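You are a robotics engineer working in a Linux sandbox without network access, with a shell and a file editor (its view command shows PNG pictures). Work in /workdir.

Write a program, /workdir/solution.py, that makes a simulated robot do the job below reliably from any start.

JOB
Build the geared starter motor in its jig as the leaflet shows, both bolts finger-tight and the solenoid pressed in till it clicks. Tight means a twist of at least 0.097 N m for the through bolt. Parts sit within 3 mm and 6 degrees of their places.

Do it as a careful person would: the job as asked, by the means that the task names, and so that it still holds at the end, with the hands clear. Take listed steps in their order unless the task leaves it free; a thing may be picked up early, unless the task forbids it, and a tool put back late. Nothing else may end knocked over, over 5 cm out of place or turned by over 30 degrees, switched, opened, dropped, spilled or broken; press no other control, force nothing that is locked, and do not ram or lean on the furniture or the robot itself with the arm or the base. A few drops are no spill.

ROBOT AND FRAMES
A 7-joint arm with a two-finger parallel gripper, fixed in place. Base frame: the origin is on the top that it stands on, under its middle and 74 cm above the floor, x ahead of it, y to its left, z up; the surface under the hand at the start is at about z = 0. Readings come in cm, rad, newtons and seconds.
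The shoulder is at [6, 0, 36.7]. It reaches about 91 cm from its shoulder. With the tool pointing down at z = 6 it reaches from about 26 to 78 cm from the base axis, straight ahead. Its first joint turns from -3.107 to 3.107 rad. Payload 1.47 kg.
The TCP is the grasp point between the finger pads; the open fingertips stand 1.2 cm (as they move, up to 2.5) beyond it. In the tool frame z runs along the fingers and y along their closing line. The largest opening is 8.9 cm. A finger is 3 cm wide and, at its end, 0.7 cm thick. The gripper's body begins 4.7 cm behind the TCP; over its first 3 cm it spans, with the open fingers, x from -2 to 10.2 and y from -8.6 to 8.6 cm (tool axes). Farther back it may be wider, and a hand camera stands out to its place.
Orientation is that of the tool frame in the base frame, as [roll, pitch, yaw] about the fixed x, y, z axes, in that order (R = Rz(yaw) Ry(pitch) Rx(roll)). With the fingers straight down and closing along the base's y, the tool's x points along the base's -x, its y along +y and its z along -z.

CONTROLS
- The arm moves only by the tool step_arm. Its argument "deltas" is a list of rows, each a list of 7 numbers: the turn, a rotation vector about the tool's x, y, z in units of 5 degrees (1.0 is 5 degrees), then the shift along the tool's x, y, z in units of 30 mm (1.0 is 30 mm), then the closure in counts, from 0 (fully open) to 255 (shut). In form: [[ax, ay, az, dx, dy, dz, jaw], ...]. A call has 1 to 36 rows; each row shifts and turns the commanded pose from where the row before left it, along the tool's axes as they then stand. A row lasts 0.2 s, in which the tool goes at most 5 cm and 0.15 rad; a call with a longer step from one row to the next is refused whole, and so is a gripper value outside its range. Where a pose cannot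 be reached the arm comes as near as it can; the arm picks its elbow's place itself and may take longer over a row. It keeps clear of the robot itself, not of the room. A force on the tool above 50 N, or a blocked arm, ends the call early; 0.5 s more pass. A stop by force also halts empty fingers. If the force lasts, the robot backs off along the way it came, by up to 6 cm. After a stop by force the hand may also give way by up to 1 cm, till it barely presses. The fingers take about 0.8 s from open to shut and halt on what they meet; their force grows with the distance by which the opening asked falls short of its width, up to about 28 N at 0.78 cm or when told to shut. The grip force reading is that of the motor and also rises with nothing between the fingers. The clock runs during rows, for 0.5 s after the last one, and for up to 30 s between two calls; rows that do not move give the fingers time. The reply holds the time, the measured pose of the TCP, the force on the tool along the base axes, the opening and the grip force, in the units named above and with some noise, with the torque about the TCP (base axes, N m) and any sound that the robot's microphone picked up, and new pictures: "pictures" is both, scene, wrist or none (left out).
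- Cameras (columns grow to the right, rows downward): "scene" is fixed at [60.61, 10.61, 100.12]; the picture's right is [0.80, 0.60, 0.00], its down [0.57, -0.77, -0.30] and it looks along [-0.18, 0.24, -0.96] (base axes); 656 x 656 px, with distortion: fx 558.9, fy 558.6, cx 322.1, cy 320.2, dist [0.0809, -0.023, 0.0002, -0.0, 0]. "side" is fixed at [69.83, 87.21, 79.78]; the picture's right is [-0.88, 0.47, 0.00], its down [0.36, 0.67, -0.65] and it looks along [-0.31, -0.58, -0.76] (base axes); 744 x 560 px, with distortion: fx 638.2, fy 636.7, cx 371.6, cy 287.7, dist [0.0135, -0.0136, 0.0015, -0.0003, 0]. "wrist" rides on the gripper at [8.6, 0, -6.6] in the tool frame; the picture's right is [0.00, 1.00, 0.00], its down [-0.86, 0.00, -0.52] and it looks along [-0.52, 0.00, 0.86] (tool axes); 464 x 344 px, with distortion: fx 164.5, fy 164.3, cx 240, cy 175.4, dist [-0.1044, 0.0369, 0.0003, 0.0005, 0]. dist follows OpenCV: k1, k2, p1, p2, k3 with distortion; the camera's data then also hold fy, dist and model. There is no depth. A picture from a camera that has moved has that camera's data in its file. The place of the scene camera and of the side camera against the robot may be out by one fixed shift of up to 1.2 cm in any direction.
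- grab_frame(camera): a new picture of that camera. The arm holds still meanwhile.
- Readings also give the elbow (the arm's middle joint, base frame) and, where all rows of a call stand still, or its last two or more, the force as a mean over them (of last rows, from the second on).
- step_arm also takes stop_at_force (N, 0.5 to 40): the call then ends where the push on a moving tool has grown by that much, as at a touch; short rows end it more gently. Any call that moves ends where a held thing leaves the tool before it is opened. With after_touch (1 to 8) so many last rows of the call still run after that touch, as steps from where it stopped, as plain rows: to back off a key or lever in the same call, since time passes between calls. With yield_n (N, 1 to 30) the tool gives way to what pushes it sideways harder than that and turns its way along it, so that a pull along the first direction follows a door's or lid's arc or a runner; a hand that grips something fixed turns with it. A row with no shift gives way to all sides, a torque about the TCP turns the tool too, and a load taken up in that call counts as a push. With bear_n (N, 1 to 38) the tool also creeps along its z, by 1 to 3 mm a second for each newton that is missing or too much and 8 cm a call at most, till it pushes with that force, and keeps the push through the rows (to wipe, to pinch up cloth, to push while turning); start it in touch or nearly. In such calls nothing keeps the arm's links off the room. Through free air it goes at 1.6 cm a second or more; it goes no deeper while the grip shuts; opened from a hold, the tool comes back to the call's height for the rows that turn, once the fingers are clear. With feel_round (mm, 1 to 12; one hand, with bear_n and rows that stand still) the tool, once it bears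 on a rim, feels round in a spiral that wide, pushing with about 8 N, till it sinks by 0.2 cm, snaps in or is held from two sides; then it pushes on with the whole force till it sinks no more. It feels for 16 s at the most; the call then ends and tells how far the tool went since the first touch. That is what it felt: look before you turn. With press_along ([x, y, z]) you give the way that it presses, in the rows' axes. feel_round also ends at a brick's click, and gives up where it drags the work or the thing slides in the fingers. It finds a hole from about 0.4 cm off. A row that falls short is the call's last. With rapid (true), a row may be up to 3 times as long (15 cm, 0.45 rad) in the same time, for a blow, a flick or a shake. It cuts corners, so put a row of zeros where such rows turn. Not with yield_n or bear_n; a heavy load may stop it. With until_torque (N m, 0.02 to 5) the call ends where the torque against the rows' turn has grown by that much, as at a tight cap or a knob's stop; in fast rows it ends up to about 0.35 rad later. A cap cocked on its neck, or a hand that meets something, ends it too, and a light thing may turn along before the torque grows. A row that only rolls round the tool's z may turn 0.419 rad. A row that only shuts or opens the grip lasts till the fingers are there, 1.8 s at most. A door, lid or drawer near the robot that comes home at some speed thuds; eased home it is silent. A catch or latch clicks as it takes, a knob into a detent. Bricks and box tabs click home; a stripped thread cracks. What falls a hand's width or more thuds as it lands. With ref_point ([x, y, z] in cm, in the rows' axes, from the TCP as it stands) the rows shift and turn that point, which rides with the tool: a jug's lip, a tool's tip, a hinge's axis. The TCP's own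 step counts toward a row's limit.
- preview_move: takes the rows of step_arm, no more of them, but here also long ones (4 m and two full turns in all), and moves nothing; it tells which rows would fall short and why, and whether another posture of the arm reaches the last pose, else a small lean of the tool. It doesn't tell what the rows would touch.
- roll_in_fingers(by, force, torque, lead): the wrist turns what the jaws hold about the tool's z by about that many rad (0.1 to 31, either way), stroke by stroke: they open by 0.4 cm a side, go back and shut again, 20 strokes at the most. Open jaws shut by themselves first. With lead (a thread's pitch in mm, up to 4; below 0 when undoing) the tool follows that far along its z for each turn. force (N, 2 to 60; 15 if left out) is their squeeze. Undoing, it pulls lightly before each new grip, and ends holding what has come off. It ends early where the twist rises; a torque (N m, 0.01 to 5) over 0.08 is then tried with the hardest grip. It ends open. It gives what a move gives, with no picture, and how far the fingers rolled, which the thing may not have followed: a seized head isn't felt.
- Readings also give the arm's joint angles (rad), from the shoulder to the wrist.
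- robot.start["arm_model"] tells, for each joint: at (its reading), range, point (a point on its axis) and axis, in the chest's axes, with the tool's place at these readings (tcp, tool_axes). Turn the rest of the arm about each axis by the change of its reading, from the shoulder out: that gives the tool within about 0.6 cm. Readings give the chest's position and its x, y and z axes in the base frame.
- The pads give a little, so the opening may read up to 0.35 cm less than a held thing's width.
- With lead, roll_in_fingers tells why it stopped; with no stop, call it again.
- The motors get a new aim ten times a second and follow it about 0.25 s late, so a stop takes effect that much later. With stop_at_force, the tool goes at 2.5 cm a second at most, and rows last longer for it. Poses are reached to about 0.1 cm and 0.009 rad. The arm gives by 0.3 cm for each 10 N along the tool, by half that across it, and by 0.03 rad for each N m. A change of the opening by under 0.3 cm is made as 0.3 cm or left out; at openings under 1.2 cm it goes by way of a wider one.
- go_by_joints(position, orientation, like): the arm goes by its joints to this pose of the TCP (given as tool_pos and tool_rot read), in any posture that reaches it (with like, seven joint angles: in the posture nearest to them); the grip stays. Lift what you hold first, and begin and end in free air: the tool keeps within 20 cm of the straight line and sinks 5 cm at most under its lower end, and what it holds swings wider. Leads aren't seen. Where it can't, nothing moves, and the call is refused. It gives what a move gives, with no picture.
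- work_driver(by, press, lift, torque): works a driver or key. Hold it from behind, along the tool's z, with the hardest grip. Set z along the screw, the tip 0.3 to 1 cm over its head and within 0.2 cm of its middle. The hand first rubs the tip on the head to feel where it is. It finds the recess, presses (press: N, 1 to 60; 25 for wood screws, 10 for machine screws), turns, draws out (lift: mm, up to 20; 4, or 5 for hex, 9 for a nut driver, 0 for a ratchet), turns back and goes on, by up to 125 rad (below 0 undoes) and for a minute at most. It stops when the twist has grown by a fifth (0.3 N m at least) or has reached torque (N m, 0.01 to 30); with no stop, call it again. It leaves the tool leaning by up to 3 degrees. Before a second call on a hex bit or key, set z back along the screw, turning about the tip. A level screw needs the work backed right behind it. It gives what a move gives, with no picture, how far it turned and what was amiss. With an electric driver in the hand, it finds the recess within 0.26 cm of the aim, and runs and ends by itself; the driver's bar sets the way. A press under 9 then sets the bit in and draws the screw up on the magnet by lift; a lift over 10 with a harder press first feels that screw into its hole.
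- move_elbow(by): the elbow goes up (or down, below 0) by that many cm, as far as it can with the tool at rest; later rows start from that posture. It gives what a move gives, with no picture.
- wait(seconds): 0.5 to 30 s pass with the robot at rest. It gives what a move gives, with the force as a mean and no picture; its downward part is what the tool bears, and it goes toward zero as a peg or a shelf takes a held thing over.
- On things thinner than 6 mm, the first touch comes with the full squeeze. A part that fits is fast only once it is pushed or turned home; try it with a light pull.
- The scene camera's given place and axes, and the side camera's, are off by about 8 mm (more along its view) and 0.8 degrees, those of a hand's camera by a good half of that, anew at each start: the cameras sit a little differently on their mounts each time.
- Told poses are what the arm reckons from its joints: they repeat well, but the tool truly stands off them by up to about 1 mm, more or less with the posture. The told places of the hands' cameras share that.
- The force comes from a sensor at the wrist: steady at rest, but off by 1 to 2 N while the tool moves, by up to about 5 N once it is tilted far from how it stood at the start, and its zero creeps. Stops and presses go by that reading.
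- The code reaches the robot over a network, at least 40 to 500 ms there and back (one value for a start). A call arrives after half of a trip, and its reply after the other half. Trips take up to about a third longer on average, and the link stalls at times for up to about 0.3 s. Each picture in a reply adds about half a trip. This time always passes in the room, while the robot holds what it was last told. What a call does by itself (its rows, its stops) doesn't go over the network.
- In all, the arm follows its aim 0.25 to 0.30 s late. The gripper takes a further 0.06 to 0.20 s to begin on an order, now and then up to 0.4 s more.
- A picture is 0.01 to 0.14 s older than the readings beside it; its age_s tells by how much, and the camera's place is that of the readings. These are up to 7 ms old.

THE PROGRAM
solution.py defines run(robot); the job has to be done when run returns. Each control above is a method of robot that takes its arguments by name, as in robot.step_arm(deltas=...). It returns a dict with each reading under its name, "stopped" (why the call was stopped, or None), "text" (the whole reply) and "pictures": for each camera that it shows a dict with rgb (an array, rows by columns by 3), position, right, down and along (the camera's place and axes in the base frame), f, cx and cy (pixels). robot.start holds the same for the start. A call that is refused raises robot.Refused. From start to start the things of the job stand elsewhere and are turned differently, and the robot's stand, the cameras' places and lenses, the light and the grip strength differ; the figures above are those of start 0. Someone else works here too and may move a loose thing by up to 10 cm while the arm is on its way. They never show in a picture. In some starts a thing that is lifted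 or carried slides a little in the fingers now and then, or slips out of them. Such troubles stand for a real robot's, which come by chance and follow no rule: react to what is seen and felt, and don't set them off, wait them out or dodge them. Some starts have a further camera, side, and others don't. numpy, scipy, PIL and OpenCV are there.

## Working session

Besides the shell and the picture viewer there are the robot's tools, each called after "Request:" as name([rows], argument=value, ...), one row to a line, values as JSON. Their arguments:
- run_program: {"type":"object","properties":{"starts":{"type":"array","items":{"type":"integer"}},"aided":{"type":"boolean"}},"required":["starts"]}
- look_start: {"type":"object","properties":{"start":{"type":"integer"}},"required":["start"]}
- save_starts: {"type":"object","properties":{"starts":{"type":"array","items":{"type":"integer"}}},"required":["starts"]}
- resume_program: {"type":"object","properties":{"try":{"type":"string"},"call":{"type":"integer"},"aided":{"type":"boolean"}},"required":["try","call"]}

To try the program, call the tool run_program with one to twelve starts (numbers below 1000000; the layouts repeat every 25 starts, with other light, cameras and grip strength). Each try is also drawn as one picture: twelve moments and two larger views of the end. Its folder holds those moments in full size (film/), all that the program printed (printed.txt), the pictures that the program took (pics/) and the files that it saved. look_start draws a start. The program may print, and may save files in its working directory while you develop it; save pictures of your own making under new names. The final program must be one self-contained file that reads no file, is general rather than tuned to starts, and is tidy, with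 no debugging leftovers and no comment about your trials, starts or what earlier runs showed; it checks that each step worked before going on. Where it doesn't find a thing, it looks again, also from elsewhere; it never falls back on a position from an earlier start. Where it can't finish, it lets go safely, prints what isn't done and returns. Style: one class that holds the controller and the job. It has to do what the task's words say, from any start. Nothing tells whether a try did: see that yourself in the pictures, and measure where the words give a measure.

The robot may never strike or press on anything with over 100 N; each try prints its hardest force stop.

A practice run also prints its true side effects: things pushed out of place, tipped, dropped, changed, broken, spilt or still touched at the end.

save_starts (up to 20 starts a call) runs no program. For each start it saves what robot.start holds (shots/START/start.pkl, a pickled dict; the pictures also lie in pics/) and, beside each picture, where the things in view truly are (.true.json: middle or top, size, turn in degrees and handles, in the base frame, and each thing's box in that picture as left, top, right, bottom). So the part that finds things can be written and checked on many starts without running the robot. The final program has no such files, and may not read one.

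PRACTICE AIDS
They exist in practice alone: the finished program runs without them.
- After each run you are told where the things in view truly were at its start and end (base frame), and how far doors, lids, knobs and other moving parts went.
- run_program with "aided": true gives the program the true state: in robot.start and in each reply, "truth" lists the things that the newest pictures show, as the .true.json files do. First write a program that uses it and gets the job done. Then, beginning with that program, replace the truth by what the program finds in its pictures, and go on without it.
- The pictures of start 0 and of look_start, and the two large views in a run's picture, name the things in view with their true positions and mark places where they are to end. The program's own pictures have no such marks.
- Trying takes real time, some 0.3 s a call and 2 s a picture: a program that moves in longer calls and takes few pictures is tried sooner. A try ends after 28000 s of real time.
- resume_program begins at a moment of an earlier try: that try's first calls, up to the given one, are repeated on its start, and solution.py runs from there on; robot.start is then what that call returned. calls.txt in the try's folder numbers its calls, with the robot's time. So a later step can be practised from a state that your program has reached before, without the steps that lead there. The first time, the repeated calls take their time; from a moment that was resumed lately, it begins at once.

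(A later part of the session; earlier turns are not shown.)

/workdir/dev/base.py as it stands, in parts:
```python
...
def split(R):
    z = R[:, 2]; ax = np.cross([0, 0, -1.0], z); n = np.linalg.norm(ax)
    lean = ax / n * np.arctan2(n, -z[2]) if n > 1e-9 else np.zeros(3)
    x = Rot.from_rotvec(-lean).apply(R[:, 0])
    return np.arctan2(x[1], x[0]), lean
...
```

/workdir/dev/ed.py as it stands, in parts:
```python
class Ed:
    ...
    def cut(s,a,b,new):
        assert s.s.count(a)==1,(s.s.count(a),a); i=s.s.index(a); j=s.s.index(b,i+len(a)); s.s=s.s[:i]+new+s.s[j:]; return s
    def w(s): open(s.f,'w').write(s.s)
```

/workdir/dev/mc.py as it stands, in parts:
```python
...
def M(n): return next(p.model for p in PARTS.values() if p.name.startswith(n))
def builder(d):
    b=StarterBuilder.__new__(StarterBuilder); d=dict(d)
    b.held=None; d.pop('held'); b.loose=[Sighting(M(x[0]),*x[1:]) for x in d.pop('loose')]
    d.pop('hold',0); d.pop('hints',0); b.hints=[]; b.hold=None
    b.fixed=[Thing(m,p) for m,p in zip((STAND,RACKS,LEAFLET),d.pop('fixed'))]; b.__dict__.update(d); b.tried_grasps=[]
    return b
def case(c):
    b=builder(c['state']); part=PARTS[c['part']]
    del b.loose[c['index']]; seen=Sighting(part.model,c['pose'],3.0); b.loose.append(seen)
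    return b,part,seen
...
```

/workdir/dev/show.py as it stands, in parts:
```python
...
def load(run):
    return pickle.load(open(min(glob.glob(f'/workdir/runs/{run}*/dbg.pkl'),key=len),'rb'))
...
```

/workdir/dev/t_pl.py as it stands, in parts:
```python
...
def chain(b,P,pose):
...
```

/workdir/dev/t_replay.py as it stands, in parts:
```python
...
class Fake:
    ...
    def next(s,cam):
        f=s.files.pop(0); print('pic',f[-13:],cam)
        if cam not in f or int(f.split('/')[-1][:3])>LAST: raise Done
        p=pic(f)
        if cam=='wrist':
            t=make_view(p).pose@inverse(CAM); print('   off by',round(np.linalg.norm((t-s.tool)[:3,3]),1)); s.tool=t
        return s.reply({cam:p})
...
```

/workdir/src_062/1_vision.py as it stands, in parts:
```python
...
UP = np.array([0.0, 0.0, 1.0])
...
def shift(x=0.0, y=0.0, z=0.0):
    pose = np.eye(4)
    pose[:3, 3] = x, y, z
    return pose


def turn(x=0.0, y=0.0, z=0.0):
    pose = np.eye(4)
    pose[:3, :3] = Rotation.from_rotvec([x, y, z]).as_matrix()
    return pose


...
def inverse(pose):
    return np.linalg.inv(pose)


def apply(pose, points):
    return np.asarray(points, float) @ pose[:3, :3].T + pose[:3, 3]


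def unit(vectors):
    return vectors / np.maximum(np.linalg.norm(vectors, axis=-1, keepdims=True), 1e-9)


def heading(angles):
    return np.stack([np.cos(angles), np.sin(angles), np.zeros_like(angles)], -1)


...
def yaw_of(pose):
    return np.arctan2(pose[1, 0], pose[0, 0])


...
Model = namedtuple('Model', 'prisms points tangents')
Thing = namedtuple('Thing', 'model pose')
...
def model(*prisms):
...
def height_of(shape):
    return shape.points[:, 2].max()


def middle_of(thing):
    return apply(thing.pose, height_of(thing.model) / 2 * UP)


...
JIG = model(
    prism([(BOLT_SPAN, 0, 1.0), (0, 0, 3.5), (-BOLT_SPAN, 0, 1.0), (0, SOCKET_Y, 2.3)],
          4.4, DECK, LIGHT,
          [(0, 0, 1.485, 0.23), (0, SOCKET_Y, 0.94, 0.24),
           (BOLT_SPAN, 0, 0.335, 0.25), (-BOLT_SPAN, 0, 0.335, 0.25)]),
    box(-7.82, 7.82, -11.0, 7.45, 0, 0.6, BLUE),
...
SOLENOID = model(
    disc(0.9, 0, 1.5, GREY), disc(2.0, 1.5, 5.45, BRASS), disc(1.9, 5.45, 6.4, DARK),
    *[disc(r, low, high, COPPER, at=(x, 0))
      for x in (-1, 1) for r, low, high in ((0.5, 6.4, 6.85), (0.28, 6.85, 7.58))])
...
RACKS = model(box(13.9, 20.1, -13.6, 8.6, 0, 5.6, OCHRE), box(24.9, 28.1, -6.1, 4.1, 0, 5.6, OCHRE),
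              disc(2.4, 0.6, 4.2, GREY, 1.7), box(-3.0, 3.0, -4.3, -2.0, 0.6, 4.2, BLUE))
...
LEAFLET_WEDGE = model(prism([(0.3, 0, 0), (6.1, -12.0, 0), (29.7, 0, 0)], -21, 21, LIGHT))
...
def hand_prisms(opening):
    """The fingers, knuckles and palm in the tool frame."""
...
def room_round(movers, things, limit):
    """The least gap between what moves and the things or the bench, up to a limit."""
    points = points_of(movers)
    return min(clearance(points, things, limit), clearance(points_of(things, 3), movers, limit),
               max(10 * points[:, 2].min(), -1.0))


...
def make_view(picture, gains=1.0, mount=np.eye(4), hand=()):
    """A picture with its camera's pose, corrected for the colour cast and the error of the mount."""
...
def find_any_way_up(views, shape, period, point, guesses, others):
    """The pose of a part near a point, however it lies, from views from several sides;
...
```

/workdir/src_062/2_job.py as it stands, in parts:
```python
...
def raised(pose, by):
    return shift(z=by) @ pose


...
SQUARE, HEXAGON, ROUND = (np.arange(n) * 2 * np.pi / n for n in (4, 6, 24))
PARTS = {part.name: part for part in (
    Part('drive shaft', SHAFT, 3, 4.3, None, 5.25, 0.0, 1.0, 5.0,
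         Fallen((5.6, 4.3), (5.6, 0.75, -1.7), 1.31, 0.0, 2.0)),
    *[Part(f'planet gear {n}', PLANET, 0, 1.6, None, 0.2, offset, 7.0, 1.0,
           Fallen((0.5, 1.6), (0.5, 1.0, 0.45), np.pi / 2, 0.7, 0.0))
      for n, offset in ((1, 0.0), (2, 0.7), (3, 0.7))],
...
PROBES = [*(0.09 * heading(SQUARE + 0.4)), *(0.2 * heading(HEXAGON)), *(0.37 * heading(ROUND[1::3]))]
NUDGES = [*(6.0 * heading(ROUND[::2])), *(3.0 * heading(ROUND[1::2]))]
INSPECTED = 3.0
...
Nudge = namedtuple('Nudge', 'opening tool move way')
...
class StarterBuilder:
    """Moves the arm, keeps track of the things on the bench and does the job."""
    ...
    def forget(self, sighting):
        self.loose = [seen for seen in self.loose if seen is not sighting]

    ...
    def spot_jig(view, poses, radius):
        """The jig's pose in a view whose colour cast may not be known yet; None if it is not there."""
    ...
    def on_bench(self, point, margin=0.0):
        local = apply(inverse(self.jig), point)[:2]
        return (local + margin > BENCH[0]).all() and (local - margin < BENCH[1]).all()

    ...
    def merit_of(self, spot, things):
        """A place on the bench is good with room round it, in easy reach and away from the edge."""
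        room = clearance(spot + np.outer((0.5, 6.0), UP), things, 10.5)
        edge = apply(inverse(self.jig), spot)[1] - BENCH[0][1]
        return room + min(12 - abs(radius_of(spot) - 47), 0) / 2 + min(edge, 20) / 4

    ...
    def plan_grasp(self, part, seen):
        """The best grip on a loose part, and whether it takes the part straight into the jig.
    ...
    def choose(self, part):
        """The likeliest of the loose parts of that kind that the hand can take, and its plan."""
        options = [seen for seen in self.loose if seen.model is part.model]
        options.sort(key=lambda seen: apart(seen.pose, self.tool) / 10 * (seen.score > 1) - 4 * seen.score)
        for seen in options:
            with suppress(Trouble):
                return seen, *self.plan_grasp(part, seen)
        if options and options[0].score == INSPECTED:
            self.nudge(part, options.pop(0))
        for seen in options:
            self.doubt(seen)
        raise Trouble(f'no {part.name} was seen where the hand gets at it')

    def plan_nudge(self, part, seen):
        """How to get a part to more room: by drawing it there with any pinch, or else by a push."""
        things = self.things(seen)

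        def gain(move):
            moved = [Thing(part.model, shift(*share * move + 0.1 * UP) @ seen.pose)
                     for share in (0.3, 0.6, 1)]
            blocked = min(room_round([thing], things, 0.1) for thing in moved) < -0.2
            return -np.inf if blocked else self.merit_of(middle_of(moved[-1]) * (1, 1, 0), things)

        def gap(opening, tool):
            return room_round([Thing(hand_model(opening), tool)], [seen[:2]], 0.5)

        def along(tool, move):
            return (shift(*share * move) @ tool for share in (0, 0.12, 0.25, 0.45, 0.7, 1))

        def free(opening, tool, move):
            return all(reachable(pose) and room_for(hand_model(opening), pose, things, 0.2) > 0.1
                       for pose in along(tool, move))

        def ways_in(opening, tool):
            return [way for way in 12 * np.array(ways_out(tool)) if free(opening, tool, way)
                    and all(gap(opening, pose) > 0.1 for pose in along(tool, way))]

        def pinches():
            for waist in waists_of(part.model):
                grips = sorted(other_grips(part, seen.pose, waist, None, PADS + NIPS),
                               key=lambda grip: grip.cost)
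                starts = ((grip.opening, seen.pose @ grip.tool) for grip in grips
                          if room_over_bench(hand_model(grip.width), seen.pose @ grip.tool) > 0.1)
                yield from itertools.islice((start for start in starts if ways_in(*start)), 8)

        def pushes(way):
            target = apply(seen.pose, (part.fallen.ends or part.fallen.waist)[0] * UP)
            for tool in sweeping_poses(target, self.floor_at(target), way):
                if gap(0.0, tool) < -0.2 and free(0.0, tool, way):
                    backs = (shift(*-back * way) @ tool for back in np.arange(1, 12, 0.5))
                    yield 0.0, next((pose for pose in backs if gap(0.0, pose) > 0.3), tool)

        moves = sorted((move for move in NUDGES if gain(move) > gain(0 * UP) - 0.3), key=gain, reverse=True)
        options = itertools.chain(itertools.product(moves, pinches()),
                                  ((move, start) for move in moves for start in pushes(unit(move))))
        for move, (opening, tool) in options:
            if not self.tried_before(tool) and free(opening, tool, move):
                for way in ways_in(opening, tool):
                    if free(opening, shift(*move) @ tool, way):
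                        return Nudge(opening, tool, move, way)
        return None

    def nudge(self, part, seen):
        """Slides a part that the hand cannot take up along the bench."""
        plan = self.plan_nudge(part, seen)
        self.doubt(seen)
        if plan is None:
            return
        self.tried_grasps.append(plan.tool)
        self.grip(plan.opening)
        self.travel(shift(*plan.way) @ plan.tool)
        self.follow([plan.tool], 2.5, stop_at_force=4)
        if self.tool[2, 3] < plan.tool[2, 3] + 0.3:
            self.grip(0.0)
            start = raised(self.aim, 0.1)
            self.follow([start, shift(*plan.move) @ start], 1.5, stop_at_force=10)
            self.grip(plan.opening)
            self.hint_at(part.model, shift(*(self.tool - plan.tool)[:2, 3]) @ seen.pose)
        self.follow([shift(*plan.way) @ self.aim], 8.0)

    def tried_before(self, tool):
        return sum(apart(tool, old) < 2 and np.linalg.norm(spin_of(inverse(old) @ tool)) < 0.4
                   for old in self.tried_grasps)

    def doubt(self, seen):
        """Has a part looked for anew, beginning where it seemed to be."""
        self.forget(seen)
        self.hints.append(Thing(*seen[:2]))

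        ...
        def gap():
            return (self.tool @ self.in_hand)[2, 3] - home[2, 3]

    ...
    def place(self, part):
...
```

```bash
cd /workdir && cat dev/t_replay.py; cat mk.sh; sed -n 1,80p dev/harness.py; wc -l runs/062_start122/calls.txt; sed -n '330,345p' runs/062_start122/calls.txt | cut -c1-260
```

```text
import sys,glob,json,pickle,numpy as np
SRC=sys.argv[1]; RUN=sys.argv[2]; LAST=int(sys.argv[3])
exec(compile(open(f'/workdir/{SRC}/1_vision.py').read()+open(f'/workdir/{SRC}/2_job.py').read(),'sol','exec'))
np.set_printoptions(precision=2,suppress=True,linewidth=200)
class Done(BaseException): pass
def pic(f):
    d=json.load(open(f[:-4]+'.json')); d['rgb']=cv2.imread(f)[...,::-1]; return d
CAM=shift(8.6,0,-6.6); CAM[:3,:3]=Rotation.from_matrix(np.array([[0,1,0],[-.8553,0,-.5181],[-.5181,0,.8553]]).T).as_matrix()
class Fake:
    class Refused(Exception): pass
    def __init__(s):
        s.files=sorted(glob.glob(f'/workdir/runs/{RUN}/pics/*.png')); s.w=8.88
        first={f.split('_')[-1][:-4]:pic(f) for f in s.files if '/000_' in f}; s.files=[f for f in s.files if '/000_' not in f]
        s.tool=make_view(first['wrist']).pose@inverse(CAM); s.start=s.reply(first)
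    def reply(s,pictures={}):
        return {'tool_pos':s.tool[:3,3].tolist(),'tool_rot':Rotation.from_matrix(s.tool[:3,:3]).as_euler('xyz'),'grip_width':s.w,'stopped':None,'text':'','joint angles':[0]*7,'elbow':np.array([6,0,66.]),'wrist_force':[0,0,0],'pictures':pictures}
    def next(s,cam):
        f=s.files.pop(0); print('pic',f[-13:],cam)
        if cam not in f or int(f.split('/')[-1][:3])>LAST: raise Done
        p=pic(f)
        if cam=='wrist':
            t=make_view(p).pose@inverse(CAM); print('   off by',round(np.linalg.norm((t-s.tool)[:3,3]),1)); s.tool=t
        return s.reply({cam:p})
    def step_arm(s,deltas,pictures=None,**k):
        for r in deltas: s.tool=s.tool@shift(*3*np.array(r[3:6]))@turn(*np.radians(5*np.array(r[:3]))); s.w=max(8.88-.03497*r[6],0)
        return s.next('wrist') if pictures else s.reply()
    def grab_frame(s,camera): return s.next(camera)
    def move_elbow(s,by): return s.reply()
    def go_by_joints(s,position,orientation,like):
        s.tool=shift(*position); s.tool[:3,:3]=Rotation.from_euler('xyz',orientation).as_matrix(); return s.reply()
b=StarterBuilder(Fake())
_t=StarterBuilder.travel
def travel(s,goal,tries=2):
    path=[s.tool]+s.route(goal)+[goal]
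    room=min((room_round([Thing(hand_model(s.opening),between(p,q,u))],s.things('held'),3),i) for i,(p,q) in enumerate(zip(path,path[1:])) for u in np.linspace(0,1,12))
    print(sys._getframe(1).f_code.co_name,'travel',goal[:3,3],'z',goal[:3,2],'room',np.round(room,1),'of',len(path)-1,'goal room',round(room_round([Thing(hand_model(s.opening),goal)],s.things('held'),3),1)); return _t(s,goal,tries)
StarterBuilder.travel=travel
_n=StarterBuilder.plan_nudge
def pn(s,part,seen):
    print('NUDGE',middle_of(Thing(*seen[:2])),'axis',seen.pose[:3,2]); print([(next(p.name for p in PARTS.values() if p.model is x.model),x.pose[:3,3].round(1).tolist()) for x in s.loose]); r=_n(s,part,seen); print(r and (r.opening,r.tool[:3,3],r.move,r.way)); return r
StarterBuilder.plan_nudge=pn
try: b.work()
except Done: pass
#!/bin/bash
cd /workdir; cat src/1_vision.py src/2_job.py > solution.py
if [ "$1" = dev ]; then cat dev/harness.py >> solution.py; [ -n "$2" ] && cat "$2" >> solution.py; fi
python3 -c "import ast;ast.parse(open('/workdir/solution.py').read())"


# ================================================================== DEV HARNESS
import pickle, traceback, functools, os, time
np.set_printoptions(precision=3, suppress=True, linewidth=220)
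_SKIP = ('t', 'tool_pos', 'tool_rot', 'wrist_force', 'torque', 'grip_width', 'gripper_force', 'joint angles', 'elbow', 'chest position', 'chest axes', 'taken', 'mean force')
_G = dict(n=0, truth=None, b=None, views=[], pic=0)
def _p6(T):
    l = swing(UP, T[:3, 2]); return np.r_[T[:3, 3], np.degrees(l[:2]), np.degrees(yaw_of(turn(*-l) @ T))].round(2)
class _Log:
    def __init__(s, r): s.r = r; s.start = {'pictures': {}, **r.start}; s.Refused = r.Refused
    def __getattr__(s, name):
        f = getattr(s.r, name)
        def g(**k):
            try: o = f(**k)
            except s.Refused as e:
                print('   REFUSED', name, e); _G['n'] += 1; raise
            _G['n'] += 1
            if o.get('pictures'): _G['pic'] = _G['n']
            if o.get('truth') and o.get('pictures'): _G['truth'] = o['truth']
            a = {x: (len(y) if x == 'deltas' else np.round(y, 2).tolist() if isinstance(y, (list, float)) else y) for x, y in k.items() if x not in ('like', 'position', 'orientation')}
            ex = [l for l in o['text'].split('\n') if l.split(':')[0] not in _SKIP and not l.startswith('joints allow')]
            if 'tool_pos' in o:
                print(f"  #{_G['n']} t{o['t']} {name[:4]}", *[f'{x[:4]}={y}' for x, y in a.items()], 'p', o['tool_pos'], 'F', o['wrist_force'], 'Tz', o['torque'][2], 'w', o['grip_width'], o['gripper_force'], 'e', round(o['elbow'][2]), *[o['joint angles']] * ('short by' in o['text']), *[x.split(': the force on the tool changed by')[0] for x in ex])
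            else: print(f"  #{_G['n']}", name, a, *ex)
            return o
        return g
def _wrapf(name, after):
    f = globals()[name]
    @functools.wraps(f)
    def g(*a, **k):
        r = f(*a, **k); after(r, *a, **k); return r
    globals()[name] = g
def _wrapm(name, after=None, before=None):
    f = getattr(StarterBuilder, name, None)
    if f is None: return
    def g(s, *a, **k):
        if before: before(s, *a, **k)
        try: r = f(s, *a, **k)
        except Trouble as e:
            if not getattr(e, 'told', 0): print('!! TROUBLE in', name, _G['n'], ':', e); e.told = 1
            raise
        if after: after(s, r, *a, **k)
        return r
    setattr(StarterBuilder, name, g)
def _mname(m):
    return next((p.name.rstrip(' 123') for p in PARTS.values() if p.model is m), 'jig' if m is JIG else 'through bolt' if m is BOLT_HEAD else '?')
def _fit_after(r, views, thing, others, sigmas, *a, **k):
    if views[0].focal[0] > 300 or _G.get('quiet'): return
    n = _mname(thing.model); tr = ''
    c = apply(r.pose, (0, 0, thing.model.points[:, 2].max() / 2))
    T = [t for t in (_G['truth'] or []) if t['name'] == n]
    if T:
        t = min(T, key=lambda t: np.linalg.norm(c - t['centre'])); tr = f"truth {t['centre']} foot {t['foot_top_z'][0]} yaw {t['yaw']} tilt {t['tilt']}"
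    print(f"    fit {n} {r.score:.2f}", _p6(r.pose), 'd', (r.pose[:3, 3] - thing.pose[:3, 3]).round(2), tr)
    _G['views'].append((_G['pic'], n, r.pose, r.score))
_wrapf('fit_pose', _fit_after)
_wrapf('calibrate', lambda r, *a: print('CAL mount', r[0][:3, 3], Rotation.from_matrix(r[0][:3, :3]).as_rotvec(), 'jig', _p6(r[1]), 'err', round(r[2], 3)))
_PICS = {}
def _state(s):
    d = {k: (v.copy() if isinstance(v, (dict, set, list)) else v) for k, v in s.__dict__.items() if k not in ('robot', 'reply', 'fixed', 'held', 'loose', 'hints', 'hold', 'first_pictures')}
    d['hold'] = s.hold and tuple(s.hold); d['hints'] = [(_mname(x.model), x.pose) for x in s.hints]
    d['loose'] = [(_mname(x.model), *x[1:]) for x in s.loose]
    d['fixed'] = [t.pose for t in s.fixed]; d['held'] = s.held and s.held.name
    return d
def _keep(s, v, *a, **k):
    _PICS[_G['n']] = dict(pose=v.pose, focal=v.focal, centre=v.centre, dist=v.dist, png=cv2.imencode('.png', v.image.astype(np.uint8))[1], wrist=bool(v.hand), state=_state(s), truth=_G['truth'])
_wrapm('look', _keep); _wrapm('overview', _keep)
_STATES = {}
def _mark(tag):
    def f(s, part=None, *a, **k):
        print(f"== {tag} {part.name if part else ''} after call {_G['n']}"); _STATES[_G['n']] = _state(s)
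    return f
for _n in ('pick', 'place', 'recover', 'screw', 'press_home', 'set_down', 'put_back', 'search'): _wrapm(_n, before=_mark(_n))
_wrapm('see_held', lambda s, r, *a, **k: print('    in hand', _p6(turn(x=np.pi) @ s.in_hand)))
_wrapm('plan_grasp', lambda s, r, p, seen: print('    grasp' if r[0].usual and r[1] else '!! GRASP', _G['n'], 'u' * r[0].usual, 'lean', round(np.degrees(np.arccos(-(seen.pose @ r[0].tool)[2, 2].clip(-1, 1))) * np.sign((seen.pose @ r[0].tool)[2, 0])), 'w', r[0].width, 'in', r[1], round(_p6(turn(x=np.pi) @ inverse(r[0].tool))[4])))
def _loose(s, r, *a, **k):
    now = [(_mname(x.model), *_p6(x.pose).round(1).tolist(), round(x.score, 2)) for x in s.loose]; old = _G.get('loose', []); _G['loose'] = now
    df = lambda A, B: [a for a in A if not any(a[0] == b[0] and abs(a[1] - b[1]) + abs(a[2] - b[2]) < 3 for b in B)]
    if df(now, old) or df(old, now): print('LOOSE +', df(now, old), '-', df(old, now))
438 runs/062_start122/calls.txt
330 1065.6 s step_arm
331 1070.2 s step_arm
332 1071.0 s step_arm
333 1074.1 s step_arm
334 1077.0 s step_arm
335 1077.8 s step_arm
336 1109.5 s step_arm
337 1112.5 s step_arm
338 1115.4 s step_arm
339 1121.0 s step_arm
340 1122.5 s step_arm
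341 1125.5 s step_arm
342 1127.3 s step_arm
343 1129.6 s step_arm
344 1131.2 s step_arm
345 1135.5 s step_arm
```

```bash
cd /workdir && cat dev/mc.py; cat dev/t_nudge.py; cat dev/mkres.py; cat dev/x_n.py 2>/dev/null | cut -c1-200 | tail -30; nproc
```

```text
import sys,glob,os,pickle,time,numpy as np
sys.path.insert(0,'/workdir')
src=open('/workdir/src/1_vision.py').read()+open('/workdir/src/2_job.py').read()
exec(compile(src,'sol','exec'))
np.set_printoptions(precision=1,suppress=True,linewidth=200)
def M(n): return next(p.model for p in PARTS.values() if p.name.startswith(n))
def builder(d):
    b=StarterBuilder.__new__(StarterBuilder); d=dict(d)
    b.held=None; d.pop('held'); b.loose=[Sighting(M(x[0]),*x[1:]) for x in d.pop('loose')]
    d.pop('hold',0); d.pop('hints',0); b.hints=[]; b.hold=None
    b.fixed=[Thing(m,p) for m,p in zip((STAND,RACKS,LEAFLET),d.pop('fixed'))]; b.__dict__.update(d); b.tried_grasps=[]
    return b
def case(c):
    b=builder(c['state']); part=PARTS[c['part']]
    del b.loose[c['index']]; seen=Sighting(part.model,c['pose'],3.0); b.loose.append(seen)
    return b,part,seen
def samples(n):
    rng=np.random.default_rng(1); S=[]
    for f in sorted(glob.glob('/workdir/runs/0[23]9_*/dbg.pkl')):
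        seenp=set()
        for k,d in pickle.load(open(f,'rb'))['states'].items():
            todo=[p for p in PARTS.values() if p.name not in d['built']]
            if d['held'] or not todo or todo[0].name in seenp: continue
            idx=[i for i,x in enumerate(d['loose']) if M(x[0]) is todo[0].model]
            if idx: S.append((d,todo[0].name,idx[0],f)); seenp.add(todo[0].name)
    out=[]
    while len(out)<n:
        d,name,i,f=S[rng.integers(len(S))]; b=builder(d); part=PARTS[name]; start=b.loose.pop(i).pose[:3,3]
        things=b.things(); u=rng.uniform(); p=start*u+(1-u)*b.jig[:3,3]+rng.normal(0,6,3); p[2]=0
        tilt=rng.choice([part.fallen.tilt,0.0],p=[.7,.3] ) if not any(part.model is m for m in (BOLT,SHAFT,ARMATURE,SOLENOID)) else part.fallen.tilt
        yaw=rng.uniform(0,6.28); pose=turn(z=yaw)@turn(y=tilt)@turn(z=rng.uniform(0,6.28))@shift(z=-height_of(part.model)/2)
        pose=shift(*p)@pose; pose=raised(pose,b.floor_at(p)-apply(pose,part.model.points)[:,2].min())
        def free(q): return room_round([Thing(part.model,raised(q,.03))],things,.5)>0.02
        if not free(pose): continue
        if 1<tilt<2:
            dd=heading(np.array(yaw+np.pi/2))*0.2
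            for _ in range(int(rng.exponential(10)/0.2)):
                if not free(shift(*dd)@pose): break
                pose=shift(*dd)@pose
            m=middle_of(Thing(part.model,pose)); q=raised(pose,b.floor_at(m)-apply(pose,part.model.points)[:,2].min())
            if free(q): pose=q
        m=middle_of(Thing(part.model,pose)); loc=apply(inverse(b.jig),m)
        if not b.on_bench(m) or loc[1]<-26: continue
        out.append(dict(state=d,part=name,index=i,pose=pose,loc=loc,mid=m,tilt=tilt,file=f))
    return out
exec(open('/workdir/dev/mc.py').read())
from multiprocessing import Pool
C=pickle.load(open('/workdir/dev/mc.pkl','rb'))
def valid(c):
    b,part,seen=case(c)
    return clearance(apply(seen.pose,np.outer(np.arange(0.2,height_of(part.model),.3),UP)),b.things(seen))>0.25
def one(i):
    c=C[i]; b,part,seen=case(c); out=[]
    for k in range(4):
        try: g,ok=b.plan_grasp(part,seen); out.append('OK'); break
        except Trouble: pass
        if k==3: break
        t=time.time(); p=b.plan_nudge(part,seen)
        if p is None: out.append(f'NO({time.time()-t:.0f}s)'); break
        push=p.move; b.tried_grasps.append(p.tool); out.append(f'{"D" if p.opening else "P"}{(push@b.jig[:3,:3])[:2].round().astype(int)}L{np.degrees(np.pi-tilt_of(p.tool)):.0f}({time.time()-t:.0f}s)')
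        pose=shift(*push)@seen.pose; pose=raised(pose,b.floor_at(middle_of(Thing(part.model,pose)))-apply(pose,part.model.points)[:,2].min())
        b.forget(seen); seen=seen._replace(pose=pose); b.loose.append(seen)
    return f"{i} {c['part']} {c['tilt']:.1f} {c['loc'][:2]} r{radius_of(c['mid']):.0f} "+' '.join(out)
I=[int(x) for x in sys.argv[1:]] or [i for i,c in enumerate(C) if c['res']=='NONE' and valid(c)]
print(len(I),'of',len(C),flush=True)
with Pool(2) as p:
    for r in p.imap(one,I): print(r,flush=True)
import sys,pickle,base64
d=pickle.load(open(f'/workdir/runs/{sys.argv[1]}/dbg.pkl','rb'));n=int(sys.argv[2])
s=d['states'].get(n) or d['pics'][n]['state']
print('import base64\n_ST=pickle.loads(base64.b64decode(%r))'%base64.b64encode(pickle.dumps(s)))
print('''def _main(b):
    _restore(b, _ST); StarterBuilder.find_jig = StarterBuilder.calibrate_hand_camera = lambda s: None; b.work()''')
def _main(b):
    b.robot.start = dict(b.robot.start); b.gains = dict(scene=1.0, side=1.0, wrist=1.0)
    b.find_jig(); b.calibrate_hand_camera()
    if b.jig[1, 3] < 0:
        for p in MOTOR[:3]: b.built[p.name] = b.seat_of(p)
        b.loose = [s for s in b.loose if s.model is not SHAFT and s.model is not PLANET]
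        b.put_in(MOTOR[:4])
    else:
        b.put_in(MOTOR[:1])
2
```

```bash
cd /workdir && ls runs/062_start122/pics | grep png | tail -50 | tr '\n' ' '; echo; ls runs/062_start133/pics | grep png | tail -40 | tr '\n' ' '; sed -n 80,140p dev/harness.py | cut -c1-260; sed -n 655,712p solution.py
```

```text
235_wrist.png 241_wrist.png 243_wrist.png 246_wrist.png 248_wrist.png 251_wrist.png 263_wrist.png 265_wrist.png 269_wrist.png 271_wrist.png 274_wrist.png 276_wrist.png 280_wrist.png 292_wrist.png 294_wrist.png 296_wrist.png 298_wrist.png 301_wrist.png 310_wrist.png 320_wrist.png 327_wrist.png 333_wrist.png 339_wrist.png 343_wrist.png 345_wrist.png 351_wrist.png 353_wrist.png 355_wrist.png 358_scene.png 359_side.png 362_wrist.png 365_wrist.png 368_wrist.png 380_wrist.png 382_wrist.png 385_wrist.png 397_wrist.png 399_wrist.png 402_wrist.png 415_wrist.png 419_wrist.png 422_wrist.png 434_wrist.png 436_wrist.png 459_wrist.png 462_wrist.png 466_wrist.png 477_wrist.png 480_wrist.png 484_wrist.png 
296_wrist.png 302_wrist.png 309_wrist.png 312_wrist.png 314_wrist.png 320_scene.png 321_side.png 325_wrist.png 328_wrist.png 331_wrist.png 343_wrist.png 345_wrist.png 348_wrist.png 357_wrist.png 359_wrist.png 374_wrist.png 377_wrist.png 380_wrist.png 384_wrist.png 387_wrist.png 389_wrist.png 391_wrist.png 400_wrist.png 402_wrist.png 404_wrist.png 408_wrist.png 411_wrist.png 413_wrist.png 415_wrist.png 422_wrist.png 424_wrist.png 426_wrist.png 430_wrist.png 433_wrist.png 435_wrist.png 439_wrist.png 442_wrist.png 449_wrist.png 451_wrist.png 467_wrist.png     if df(now, old) or df(old, now): print('LOOSE +', df(now, old), '-', df(old, now))
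def _loose0(s, *a, **k): _G['loose'] = [(_mname(x.model), *_p6(x.pose).round(1).tolist(), round(x.score, 2)) for x in s.loose]
def _quiet(name):
    f = getattr(StarterBuilder, name)
    def g(s, *a, **k):
        q = _G.get('quiet', 0); _G['quiet'] = 1
        if not q: _loose0(s)
        try: return f(s, *a, **k)
        finally:
            _G['quiet'] = q
            if not q and name != 'inspect': _loose(s, None)
    setattr(StarterBuilder, name, g)
_quiet('inspect'); _quiet('survey'); _quiet('review'); _quiet('calibrate_hand_camera')
def _inspected(s, r, part, point):
    T = [t for t in _G['truth'] or [] if part.name.startswith(t['name'])]
    t = min(T, key=lambda t: np.linalg.norm(point - t['centre'])) if T else None
    x = s.loose[-1] if r and part.name not in s.built else None
    if x: _G['views'].append((_G['pic'], _mname(x.model), x.pose, 1))
    print('!! INSPECT', _G['n'], *(('at', apply(inverse(s.jig), middle_of(x)).round(1), 'tilt', round(np.degrees(tilt_of(x.pose))), 'err', t and (middle_of(x) - t['centre']).round(1), t and t['tilt']) if x else (r, apply(inverse(s.jig), point).round(), t and (
_wrapm('inspect', _inspected)
def _true_in_hand(s, *a, **k):
    if not s.held: return
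    c = middle_of(Thing(s.held.model, s.tool @ s.in_hand)); T = [t for t in _G['truth'] or [] if s.held.name.startswith(t['name'])]
    if T:
        t = min(T, key=lambda t: np.linalg.norm(c - t['centre'])); d = (t['centre'] - c) @ s.tool[:3, :3]
        e = round(np.degrees(tilt_of(s.tool @ s.in_hand)))
        if np.linalg.norm(d) > .22 or min(abs(t['tilt'] - e), abs(180 - t['tilt'] - e)) > 1: print('!! SLID', s.held.name, 'call', _G['n'], d.round(2), 'tilt', t['tilt'], e)
_wrapm('see_held', before=_true_in_hand)
_wrapm('lower', lambda s, r, e, h, *a, **k: print('    GAP', round((s.tool @ s.in_hand)[2, 3] - h[2, 3], 2), 'off', ((s.tool @ s.in_hand)[:2, 3] - h[:2, 3]).round(2)))
_wrapm('see_built', lambda s, r, v, p, *a, **k: print('    SEEN', p.name, _p6(r.pose), round(r.score, 2)))
_wrapm('shank_in_view', lambda s, r, *a: print('    shank' if r > .9 else '!! SHANK', _G['n'], round(r, 2)))
_wrapm('see_carrier', lambda s, r, *a, **k: print('    carrier', round(np.degrees(yaw_of(r)), 1), [t['yaw'] for t in _G['truth'] or [] if t['name'] == 'drive shaft']))
def _restore(b, d):
    d = dict(d); b.held = PARTS.get(d.pop('held')); b.loose = [Sighting(next(p.model for p in PARTS.values() if p.name.startswith(x[0])), *x[1:]) for x in d.pop('loose')]; [d.pop(k, 0) for k in ('tool', 'opening', 'aim', 'free_moves')]
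    h = d.pop('hold', None); b.hold = h and Grip(*h); b.hints = [Thing(next(p.model for p in PARTS.values() if p.name.startswith(x[0])), x[1]) for x in d.pop('hints', [])]; b.first_pictures = {'scene': None}
    b.fixed = [Thing(m, p) for m, p in zip((STAND, RACKS, LEAFLET_WEDGE), d.pop('fixed'))]; b.__dict__.update(d)
def _main(b): b.work()
def run(robot):
    b = StarterBuilder(_Log(robot)); _G['b'] = b; t0 = time.process_time()
    try: _main(b)
    except Exception: print('!! CRASH', *[l for l in traceback.format_exc().split('\n') if '^^' not in l and '~~' not in l][-8:], sep='\n')
    finally:
        pickle.dump(dict(pics=_PICS, fits=_G['views'], states=_STATES), open('dbg.pkl', 'wb'))
    print('END cpu', round(time.process_time() - t0)); print(' ' * 3000)
        scores = scores + np.where(seen, middle - (left + right) / 3, 0.25).mean(1)
    return poses[scores.argmax()]


def find_any_way_up(views, shape, period, point, guesses, others):
    """The pose of a part near a point, however it lies, from views from several sides;
    None if it is not there. The guesses are tried by their edges alone."""
    def refined(fit):
        for step in angle_step(shape) * np.array([0.5, 0.3, 0.15]):
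            middle, angles = middle_of(Thing(shape, fit.pose)), (0, -step, step)
            poses = [turn_about(middle, fit.pose[:3, :3] @ vector) @ fit.pose
                     for vector in itertools.product(angles, angles, angles if period else [0])]
            fit = colour_locate(views, shape, poses, 0.8, others)[0]
        return fit

    def likeliest(tilts, count):
        poses = stances(shape, centre, tilts, np.arange(0, max(period, 0.1), 0.53))
        fits = []
        for fit in colour_locate(views, shape, poses, 2.0, others):
            if all(fit.pose[:3, 2] @ other.pose[:3, 2] < 0.85 for other in fits):
                fits.append(fit)
        return fits[:count]

    def possible(pose):
        gaps = [np.linalg.norm(middle_of(Thing(shape, pose)) - middle_of(other))
                for other in others if other.model is shape]
        points = apply(pose, shape.points)
        rests = min(points[:, 2].min(), clearance(points, others)) < 0.6
        return rests and points[:, 2].min() > -0.4 and min(gaps, default=np.inf) > 1.4

    rough = max((colour_locate(views, shape, stances(shape, point + up * UP, (0, 1.0, 1.6, np.pi)),
                               3.0, others)[0] for up in (-3, 0, 3, 6) if point[2] + up > -1),
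                key=lambda fit: fit.score)
    centre = middle_of(Thing(shape, rough.pose))
    tilts = np.linspace(0, np.pi, 2 * round(np.pi / 2 / angle_step(shape)) + 1)
    leads = [(refined(lead), True) for lead in likeliest(tilts, 5)]
    if shape is PLANET:
        # It is too small to show its tilt well, so flat and on edge are tried as they are.
        leads += [(lead, False) for tilt in (0, np.pi / 2) for lead in likeliest([tilt], 8)]
    for pose in guesses:
        drawn = fit_pose(views, Thing(shape, pose), others, [1, 1, 1, 0.4, 0.4, 0.3], (16, 12, 10, 8, 6, 5))
        leads.append((Fit(drawn.pose, 0.36), True))
    for pose, view in itertools.product(guesses, views):
        pose = scan_level(view, Thing(shape, pose), others, 2.2)
        pose = scan_yaw(view, Thing(shape, pose), others, period) if period else pose
        leads.append((Fit(pose, 0.36), True))
        if shape is BOLT:
            head = fit_pose(views, Thing(BOLT_HEAD, pose), others, [0.5, 0.5, 0.5, 0, 0, 0.2], (6, 4, 3, 2))
            leads.append((Fit(scan_shank(views, head.pose, others), 0.6), True))
    best = Fit(None, 0.0)
    for lead, may_tilt in leads:
        sigmas = [0.4, 0.4, 0.4, 0.2 * may_tilt, 0.2 * may_tilt, 0.2]
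        fit = fit_pose(views, Thing(shape, lead.pose), others, sigmas, (4, 3, 3, 2, 1.5, 1.5))
        score = fit.score ** 2 * lead.score * (1.0 if may_tilt else 1.5)
        if fit.score > 0.45 and fit.score * lead.score > 0.2 and possible(fit.pose) and score > best.score:
            best = Fit(fit.pose, score)
    return best.pose
```

```bash
cd /workdir && cat > dev/t_122.py <<'EOF'
import sys,glob,json,pickle,numpy as np
exec(compile(open('/workdir/src/1_vision.py').read()+open('/workdir/src/2_job.py').read(),'sol','exec'))
np.set_printoptions(precision=2,suppress=True,linewidth=200)
def pic(f):
    d=json.load(open(f[:-4]+'.json')); d['rgb']=cv2.imread(f)[...,::-1]; return d
CAM=shift(8.6,0,-6.6); CAM[:3,:3]=Rotation.from_matrix(np.array([[0,1,0],[-.8553,0,-.5181],[-.5181,0,.8553]]).T).as_matrix()
def wv(run,n):
    p=pic(f'/workdir/runs/{run}/pics/{n:03d}_wrist.png'); t=make_view(p).pose@inverse(CAM)
    return make_view(p,1.0,np.eye(4),[Thing(Model(hand_prisms(8.88),None,None),t)])
out={}
for run,scene,groups in (('062_start122',358,[(351,353,355),(362,365,368),(380,382,385),(397,399,402),(415,419,422),(434,436),(459,462,466),(477,480,484)]),('062_start133',320,[(309,312,314),(325,328,331),(343,345,348),(357,359),(374,377,380),(387,389,391),(400,402,404)])):
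    sv=make_view(pic(f'/workdir/runs/{run}/pics/{scene}_scene.png'))
    poses = [shift(30, 0) @ turn(z=a) @ shift(0, 1.8) for a in np.arange(36) * np.pi / 18]
    jig=StarterBuilder.spot_jig(sv,poses,65); jig[2,3]=0
    print(run,'jig',jig[:3,3],np.degrees(yaw_of(jig)),'J1 in jig frame',apply(inverse(jig),(6,0,0)))
    point=apply(jig,(11,-6,2))
    for g in groups:
        views=[wv(run,n) for n in g]
        j=[StarterBuilder.spot_jig(v,[jig],5) for v in views]; j=[x for x in j if x is not None]
        if j: jig=j[0]; jig[2,3]=0
        others=[Thing(JIG,jig),Thing(RACKS,jig)]
        pose=None
        for pt in (point,apply(jig,(11,-10,2)),apply(jig,(11,-2,2))):
            pose=find_any_way_up(views,SOLENOID,np.pi,pt,[],others)
            if pose is not None: break
        if pose is None: print(g,None); continue
        loc=inverse(jig)@pose; point=middle_of(Thing(SOLENOID,pose))
        print(g,'mid',middle_of(Thing(SOLENOID,loc)),'axis',loc[:3,2],flush=True); out[run,g]=(jig,pose)
pickle.dump(out,open('/workdir/dev/s122.pkl','wb'))
EOF
timeout 570 python3 dev/t_122.py
```

```text
Traceback (most recent call last):
  File "/workdir/dev/t_122.py", line 14, in <module>
    jig=StarterBuilder.spot_jig(sv,poses,65); jig[2,3]=0
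                                              ~~~^^^^^
TypeError: 'NoneType' object does not support item assignment
```

```bash
cd /workdir && python3 - <<'EOF'
import re
s=open('dev/t_122.py').read()
s=s.replace("pics/{scene}_scene.png","pics/000_scene.png")
s=s.replace("jig=StarterBuilder.spot_jig(sv,poses,65); jig[2,3]=0","jig=next(j for j in (StarterBuilder.spot_jig(make_view(pic(f)),poses,65) for f in sorted(glob.glob(f'/workdir/runs/{run}/pics/*_scene.png'))) if j is not None); jig[2,3]=0\n    for f in sorted(glob.glob(f'/workdir/runs/{run}/pics/*_wrist.png'))[2:5]:\n        j=StarterBuilder.spot_jig(wv(run,int(f.split('/')[-1][:3])),[jig],5)\n        if j is not None: jig=j; jig[2,3]=0")
s=s.replace("        j=[StarterBuilder.spot_jig(v,[jig],5) for v in views]; j=[x for x in j if x is not None]\n        if j: jig=j[0]; jig[2,3]=0\n","")
open('dev/t_122.py','w').write(s)
EOF
timeout 570 python3 dev/t_122.py
```

```text
062_start122 jig [46.66 -4.05  0.  ] 135.0467788611589 J1 in jig frame [31.63 25.86  0.  ]
(351, 353, 355) mid [10.9  -5.35  2.37] axis [ 0.43  0.89 -0.1 ]
(362, 365, 368) mid [11.   -5.32  1.98] axis [ 0.43  0.9  -0.05]
(380, 382, 385) mid [11.   -2.36  1.79] axis [ 0.43  0.9  -0.04]
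(397, 399, 402) mid [10.85 -5.44  2.04] axis [ 0.48  0.87 -0.12]
(415, 419, 422) mid [11.04 -5.24  1.92] axis [ 0.4   0.91 -0.03]
(434, 436) mid [11.07 -2.37  1.9 ] axis [ 0.44  0.89 -0.1 ]
(459, 462, 466) mid [11.03 -5.06  2.02] axis [ 0.41  0.91 -0.08]
(477, 480, 484) mid [10.9  -6.91  2.02] axis [ 0.46  0.88 -0.07]
062_start133 jig [41.41 30.47  0.  ] 179.91410484278535 J1 in jig frame [35.36 30.52  0.  ]
(309, 312, 314) None
(325, 328, 331) None
(343, 345, 348) None
(357, 359) mid [10.53 -0.89  2.45] axis [ 0.23  0.88 -0.42]
```

```bash
cd /workdir
python3 - <<'EOF'
s=open('dev/mc.py').read()
s=s.replace("src=open('/workdir/src/1_vision.py').read()+open('/workdir/src/2_job.py').read()","SRC=os.environ.get('SRC','src')\nsrc=open(f'/workdir/{SRC}/1_vision.py').read()+open(f'/workdir/{SRC}/2_job.py').read()")
s=s.replace("b.__dict__.update(d); b.tried_grasps=[]","b.__dict__.update(d); b.tried_grasps=[]\n    b.fixed[2]=Thing(LEAFLET_WEDGE,b.fixed[2].pose[:,[1,2,0,3]])")
open('dev/mc.py','w').write(s)
EOF
cat dev/t_mc.py; python3 - <<'EOF'
import pickle,collections
C=pickle.load(open('/workdir/dev/mc.pkl','rb'))
print(len(C),collections.Counter((c['part'].rstrip(' 123'),c['res']) for c in C if c['res']=='NONE'))
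EOF
SRC=src_062 nohup python3 dev/t_nudge.py > dev/nudge_old.txt 2>&1 &
sleep 400; cat dev/nudge_old.txt
```

```text
exec(open('/workdir/dev/mc.py').read())
from multiprocessing import Pool
def one(c):
    b,part,seen=case(c); t=time.time()
    try: g,ok=b.plan_grasp(part,seen); r='in' if ok else 'rest'
    except Trouble: r='NONE'
    return r,time.time()-t
C=samples(400); print('sampled',flush=True)
with Pool(2) as p:
    for i,(c,r) in enumerate(zip(C,p.imap(one,C))):
        c['res'],c['time']=r
        if c['res']=='NONE': print(i,c['part'],'tilt',round(c['tilt'],1),'jig',c['loc'][:2],'r',round(radius_of(c['mid'])),'t',round(c['time']),flush=True)
        if i%20==19: pickle.dump(C[:i+1],open('/workdir/dev/mc.pkl','wb'))
print(Counter(c['res'] for c in C))
407 Counter({('planet gear', 'NONE'): 33, ('through bolt', 'NONE'): 26, ('drive shaft', 'NONE'): 5, ('brush plate', 'NONE'): 3, ('armature', 'NONE'): 3, ('solenoid', 'NONE'): 2, ('end cover', 'NONE'): 1})
52 of 407
7 through bolt 2 1.5 [12.7 -0.5] r29 NO(15s)
8 planet gear 3 1.6 [ 3.2 -1.3] r38 NO(33s)
13 end cover 3.1 [-2.  -7.9] r53 P[ 3 -5]L23(24s) OK
14 planet gear 1 1.6 [ 2.6 -5.3] r41 P[-2 -3]L23(31s) P[-4 -4]L23(25s) OK
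16 planet gear 3 1.6 [3.4 0.7] r39 NO(39s)
19 planet gear 1 1.6 [-15.3  14.3] r53 D[-6  0]L11(3s) OK
30 planet gear 2 1.6 [17.  15.2] r47 P[-6 -2]L23(7s) OK
49 planet gear 1 1.6 [1.7 3.4] r39 P[6 0]L23(15s) OK
57 planet gear 1 0.0 [4.  0.7] r43 D[ 3 -5]L17(56s) OK
60 planet gear 1 1.6 [-1.8 -5.3] r40 NO(21s)
70 planet gear 2 1.6 [-19.6   1.4] r23 P[6 0]L0(9s) OK
93 planet gear 2 1.6 [-32.1 -14.7] r81 P[5 3]L40(2s) OK
110 planet gear 3 1.6 [-1.   3.4] r36 D[3 5]L17(20s) OK
116 planet gear 1 1.6 [12.9 -1.7] r49 P[ 0 -6]L23(11s) P[-1  3]L23(8s) P[-1  3]L23(3s)
117 planet gear 2 1.6 [-12.1  -3.4] r30 D[-6 -2]L15(5s) OK
120 planet gear 3 1.6 [12.9 -2.3] r48 P[ 0 -3]L0(13s) P[-2 -6]L23(12s) OK
132 planet gear 3 1.6 [ 0.9 -5.3] r42 NO(31s)
137 through bolt 1 1.5 [-3.  2.] r33 D[ 0 -3]L15(39s) D[ 4 -4]L2(39s) D[ 6 -2]L2(37s) OK
```

```bash
cd /workdir && cat dev/ed.py; sleep 420; cat dev/nudge_old.txt | tail -n +20
```

```text
class Ed:
    def __init__(s,f): s.f='/workdir/'+f; s.s=open(s.f).read()
    def r(s,a,b,n=1):
        assert s.s.count(a)==n or (n==0 and a in s.s),(s.s.count(a),a); s.s=s.s.replace(a,b); return s
    def cut(s,a,b,new):
        assert s.s.count(a)==1,(s.s.count(a),a); i=s.s.index(a); j=s.s.index(b,i+len(a)); s.s=s.s[:i]+new+s.s[j:]; return s
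    def w(s): open(s.f,'w').write(s.s)
143 solenoid 1.6 [ 6.6 -2.8] r45 D[3 5]L17(91s) D[ 0 -6]L22(52s) P[1 3]L23(73s)
151 through bolt 2 1.5 [-3.3  0.6] r33 D[3 0]L20(39s) D[3 0]L31(41s) D[ 4 -4]L31(37s) OK
153 planet gear 3 1.6 [-0.9  3.3] r34 P[6 2]L23(13s) OK
168 planet gear 2 1.6 [-4.8 15.1] r29 P[6 0]L23(15s) NO(10s)
186 brush plate 0.0 [ 6.7 -0.8] r45 P[ 3 -5]L23(1s) P[1 3]L23(0s) P[0 6]L0(0s)
187 through bolt 1 1.5 [36.   7.3] r9 NO(7s)
189 through bolt 1 1.5 [0.9 4. ] r36 D[ 3 -5]L15(36s) OK
190 brush plate 0.0 [6.1 0.1] r42 P[3 5]L23(1s) OK
198 planet gear 1 1.6 [-1.7  2.9] r46 P[-6  0]L23(22s) OK
222 planet gear 3 1.6 [1.  3.4] r35 P[ 6 -2]L23(22s) OK
239 planet gear 1 1.6 [13.  -3.5] r29 P[-1 -3]L23(9s) P[-1 -3]L23(6s) D[-1 -3]L16(5s) OK
243 solenoid 1.6 [0.1 5. ] r35 P[6 0]L57(59s) OK
247 through bolt 1 1.5 [-24.7  15.8] r7 NO(6s)
268 planet gear 3 1.6 [-11.9   4.1] r27 D[1 3]L16(6s) NO(7s)
270 through bolt 2 1.5 [ 21.2 -17.9] r66 D[ 0 -6]L20(5s) OK
273 planet gear 2 1.6 [-8.7  0.6] r47 D[-5 -3]L0(4s) OK
278 armature 1.6 [ 5.3 -3.9] r37 D[3 0]L11(146s) OK
292 through bolt 1 1.5 [ 5.6 -4.1] r45 D[ 3 -1]L8(33s) NO(7s)
309 brush plate 0.0 [-6.1 -3.8] r53 P[-5  3]L23(4s) OK
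323 planet gear 2 1.6 [ 3. 14.] r37 P[-5 -3]L23(9s) OK
```

```bash
cd /workdir && python3 - <<'EOF'
import sys; sys.path.insert(0,'dev')
from ed import Ed
e=Ed('src/2_job.py')
e.r("NUDGES = [*(6.0 * heading(ROUND[::2])), *(3.0 * heading(ROUND[1::2]))]",
    "NUDGES = np.vstack([3.0 * heading(ROUND), *(length * heading(ROUND[::2]) for length in (6, 9, 12, 15))])")
e.cut("    def plan_nudge(self, part, seen):","        def gap(opening, tool):",'''    def plan_nudge(self, part, seen):
        """How to get a part to more room: by drawing it there with any pinch, or else by a push.
        Best is a move to where the hand can take it up, next best a short one to no worse a place."""
        things = self.things()

        def moved(move):
            return Thing(part.model, shift(*move) @ seen.pose)

        def gain(move):
            return self.merit_of(middle_of(moved(move)) * (1, 1, 0), things)

        def blocked(move):
            return any(room_round([moved(share * move + 0.1 * UP)], things, 0.1) < -0.2
                       for share in np.linspace(0, 1, 3 + int(np.linalg.norm(move) / 2))[1:])

        def frees(move):
            with suppress(Trouble):
                return self.on_bench(middle_of(moved(move)), -8) and self.plan_grasp(part, moved(move))
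            return False

''')
e.r('''            return (shift(*share * move) @ tool for share in (0, 0.12, 0.25, 0.45, 0.7, 1))
''','''            shares = np.linspace(0, 1, 5 + int(np.linalg.norm(move) / 3)) ** 1.3
            return (shift(*share * move) @ tool for share in shares)
''')
e.cut("        moves = sorted((move for move in NUDGES if gain","    def nudge(self, part, seen):",'''        def plans(moves, starts):
            for move in moves:
                found = (Nudge(opening, tool, move, way) for opening, tool in starts(unit(move))
                         if not self.tried_before(tool) and free(opening, tool, move)
                         for way in ways_in(opening, tool) if free(opening, shift(*move) @ tool, way))
                yield from itertools.islice(found, 1)

        every = [move for move in NUDGES @ self.jig[:3, :3].T if not blocked(move)]
        every.sort(key=lambda move: np.linalg.norm(move) / 2 - gain(move))
        short = [move for move in every if np.linalg.norm(move) < 7 and gain(move) > gain(0 * UP) - 0.3]
        holds = list(pinches())
        for starts in (lambda way: holds, pushes):
            best = (plan for plan in plans(every, starts) if frees(plan.move))
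            for plan in itertools.chain(best, plans(short, starts)):
                return plan
        return None

''')
e.r('''        plan = self.plan_nudge(part, seen)
        self.doubt(seen)
''','''        self.doubt(seen)
        plan = self.plan_nudge(part, seen)
''')
e.w()
s=open('dev/t_nudge.py').read()
s=s.replace("C=pickle.load(open('/workdir/dev/mc.pkl','rb'))","C=pickle.load(open('/workdir/dev/'+os.environ.get('MC','mc')+'.pkl','rb'))")
s=s.replace("t=time.time(); p=b.plan_nudge(part,seen)","t=time.time(); b.forget(seen); p=b.plan_nudge(part,seen)")
open('dev/t_nudge.py','w').write(s)
EOF
cat > dev/t_mc2.py <<'EOF'
exec(open('/workdir/dev/mc.py').read())
from multiprocessing import Pool
rng=np.random.default_rng(2); S=[]
for f in sorted(glob.glob('/workdir/runs/0[23]9_*/dbg.pkl')):
    got=set()
    for k,d in pickle.load(open(f,'rb'))['states'].items():
        todo=[p for p in PARTS.values() if p.name not in d['built']]
        if d['held'] or not todo or todo[0].name in got or todo[0].name not in ('solenoid','armature','through bolt 1'): continue
        idx=[i for i,x in enumerate(d['loose']) if M(x[0]) is todo[0].model]
        if idx: S.append((d,todo[0].name,idx[0],f)); got.add(todo[0].name)
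C=[]
while len(C)<60:
    want=('solenoid','solenoid','armature','through bolt 1')[len(C)%4]
    d,name,i,f=S[rng.integers(len(S))]
    if name!=want: continue
    b=builder(d); part=PARTS[name]; b.loose.pop(i); things=b.things()
    p=apply(b.jig,(rng.uniform(8,13.6),rng.uniform(-13,6),0)); p[2]=0
    pose=shift(*p)@turn(z=yaw_of(b.jig)+np.pi/2+np.pi*rng.integers(2)+rng.normal(0,.4))@turn(y=part.fallen.tilt)@turn(z=rng.uniform(0,6.28))@shift(z=-height_of(part.model)/2)
    pose=raised(pose,-apply(pose,part.model.points)[:,2].min())
    if room_round([Thing(part.model,raised(pose,.03))],things,.5)<=0.02: continue
    m=middle_of(Thing(part.model,pose)); C.append(dict(state=d,part=name,index=i,pose=pose,loc=apply(inverse(b.jig),m),mid=m,tilt=part.fallen.tilt,file=f))
def one(c):
    b,part,seen=case(c); t=time.time()
    try: g,ok=b.plan_grasp(part,seen); r='in' if ok else 'rest'
    except Trouble: r='NONE'
    return r,time.time()-t
with Pool(2) as p:
    for i,(c,r) in enumerate(zip(C,p.imap(one,C))): c['res'],c['time']=r
pickle.dump(C,open('/workdir/dev/mc2.pkl','wb'))
print(Counter((c['part'],c['res']) for c in C))
EOF
sleep 200; tail -n +40 dev/nudge_old.txt; pgrep -f t_nudge
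```

```text
344 armature 1.6 [-1.9  4.6] r32 D[2 6]L17(129s) OK
359 planet gear 2 1.6 [ 3.8 -4. ] r42 P[2 6]L23(24s) OK
360 through bolt 1 1.5 [24.3 -2.3] r62 NO(12s)
379 planet gear 3 1.6 [-21.2 -13.4] r63 D[0 6]L16(3s) OK
382 planet gear 1 1.6 [ 4.8 -4.3] r43 D[4 4]L16(16s) OK
385 planet gear 3 1.6 [-12.   10.4] r24 D[6 0]L11(3s) OK
396 planet gear 2 1.6 [2.  2.6] r40 P[ 5 -3]L23(23s) OK
397 planet gear 3 1.6 [-15.8   7.7] r22 NO(9s)
400 drive shaft 1.3 [29.6 12.4] r16 D[-6  0]L16(38s) OK
401 drive shaft 1.3 [29.6 12.4] r16 D[-6  0]L15(39s) OK
402 drive shaft 1.3 [29.6 12.4] r16 D[-6  0]L16(39s) OK
403 drive shaft 1.3 [28.5  7.6] r21 D[-3  5]L6(51s) OK
405 planet gear 3 1.3 [27.7 -7.2] r26 P[6 0]L23(12s) OK
406 drive shaft 1.3 [29.5 12.4] r16 D[-6  0]L16(41s) OK
```

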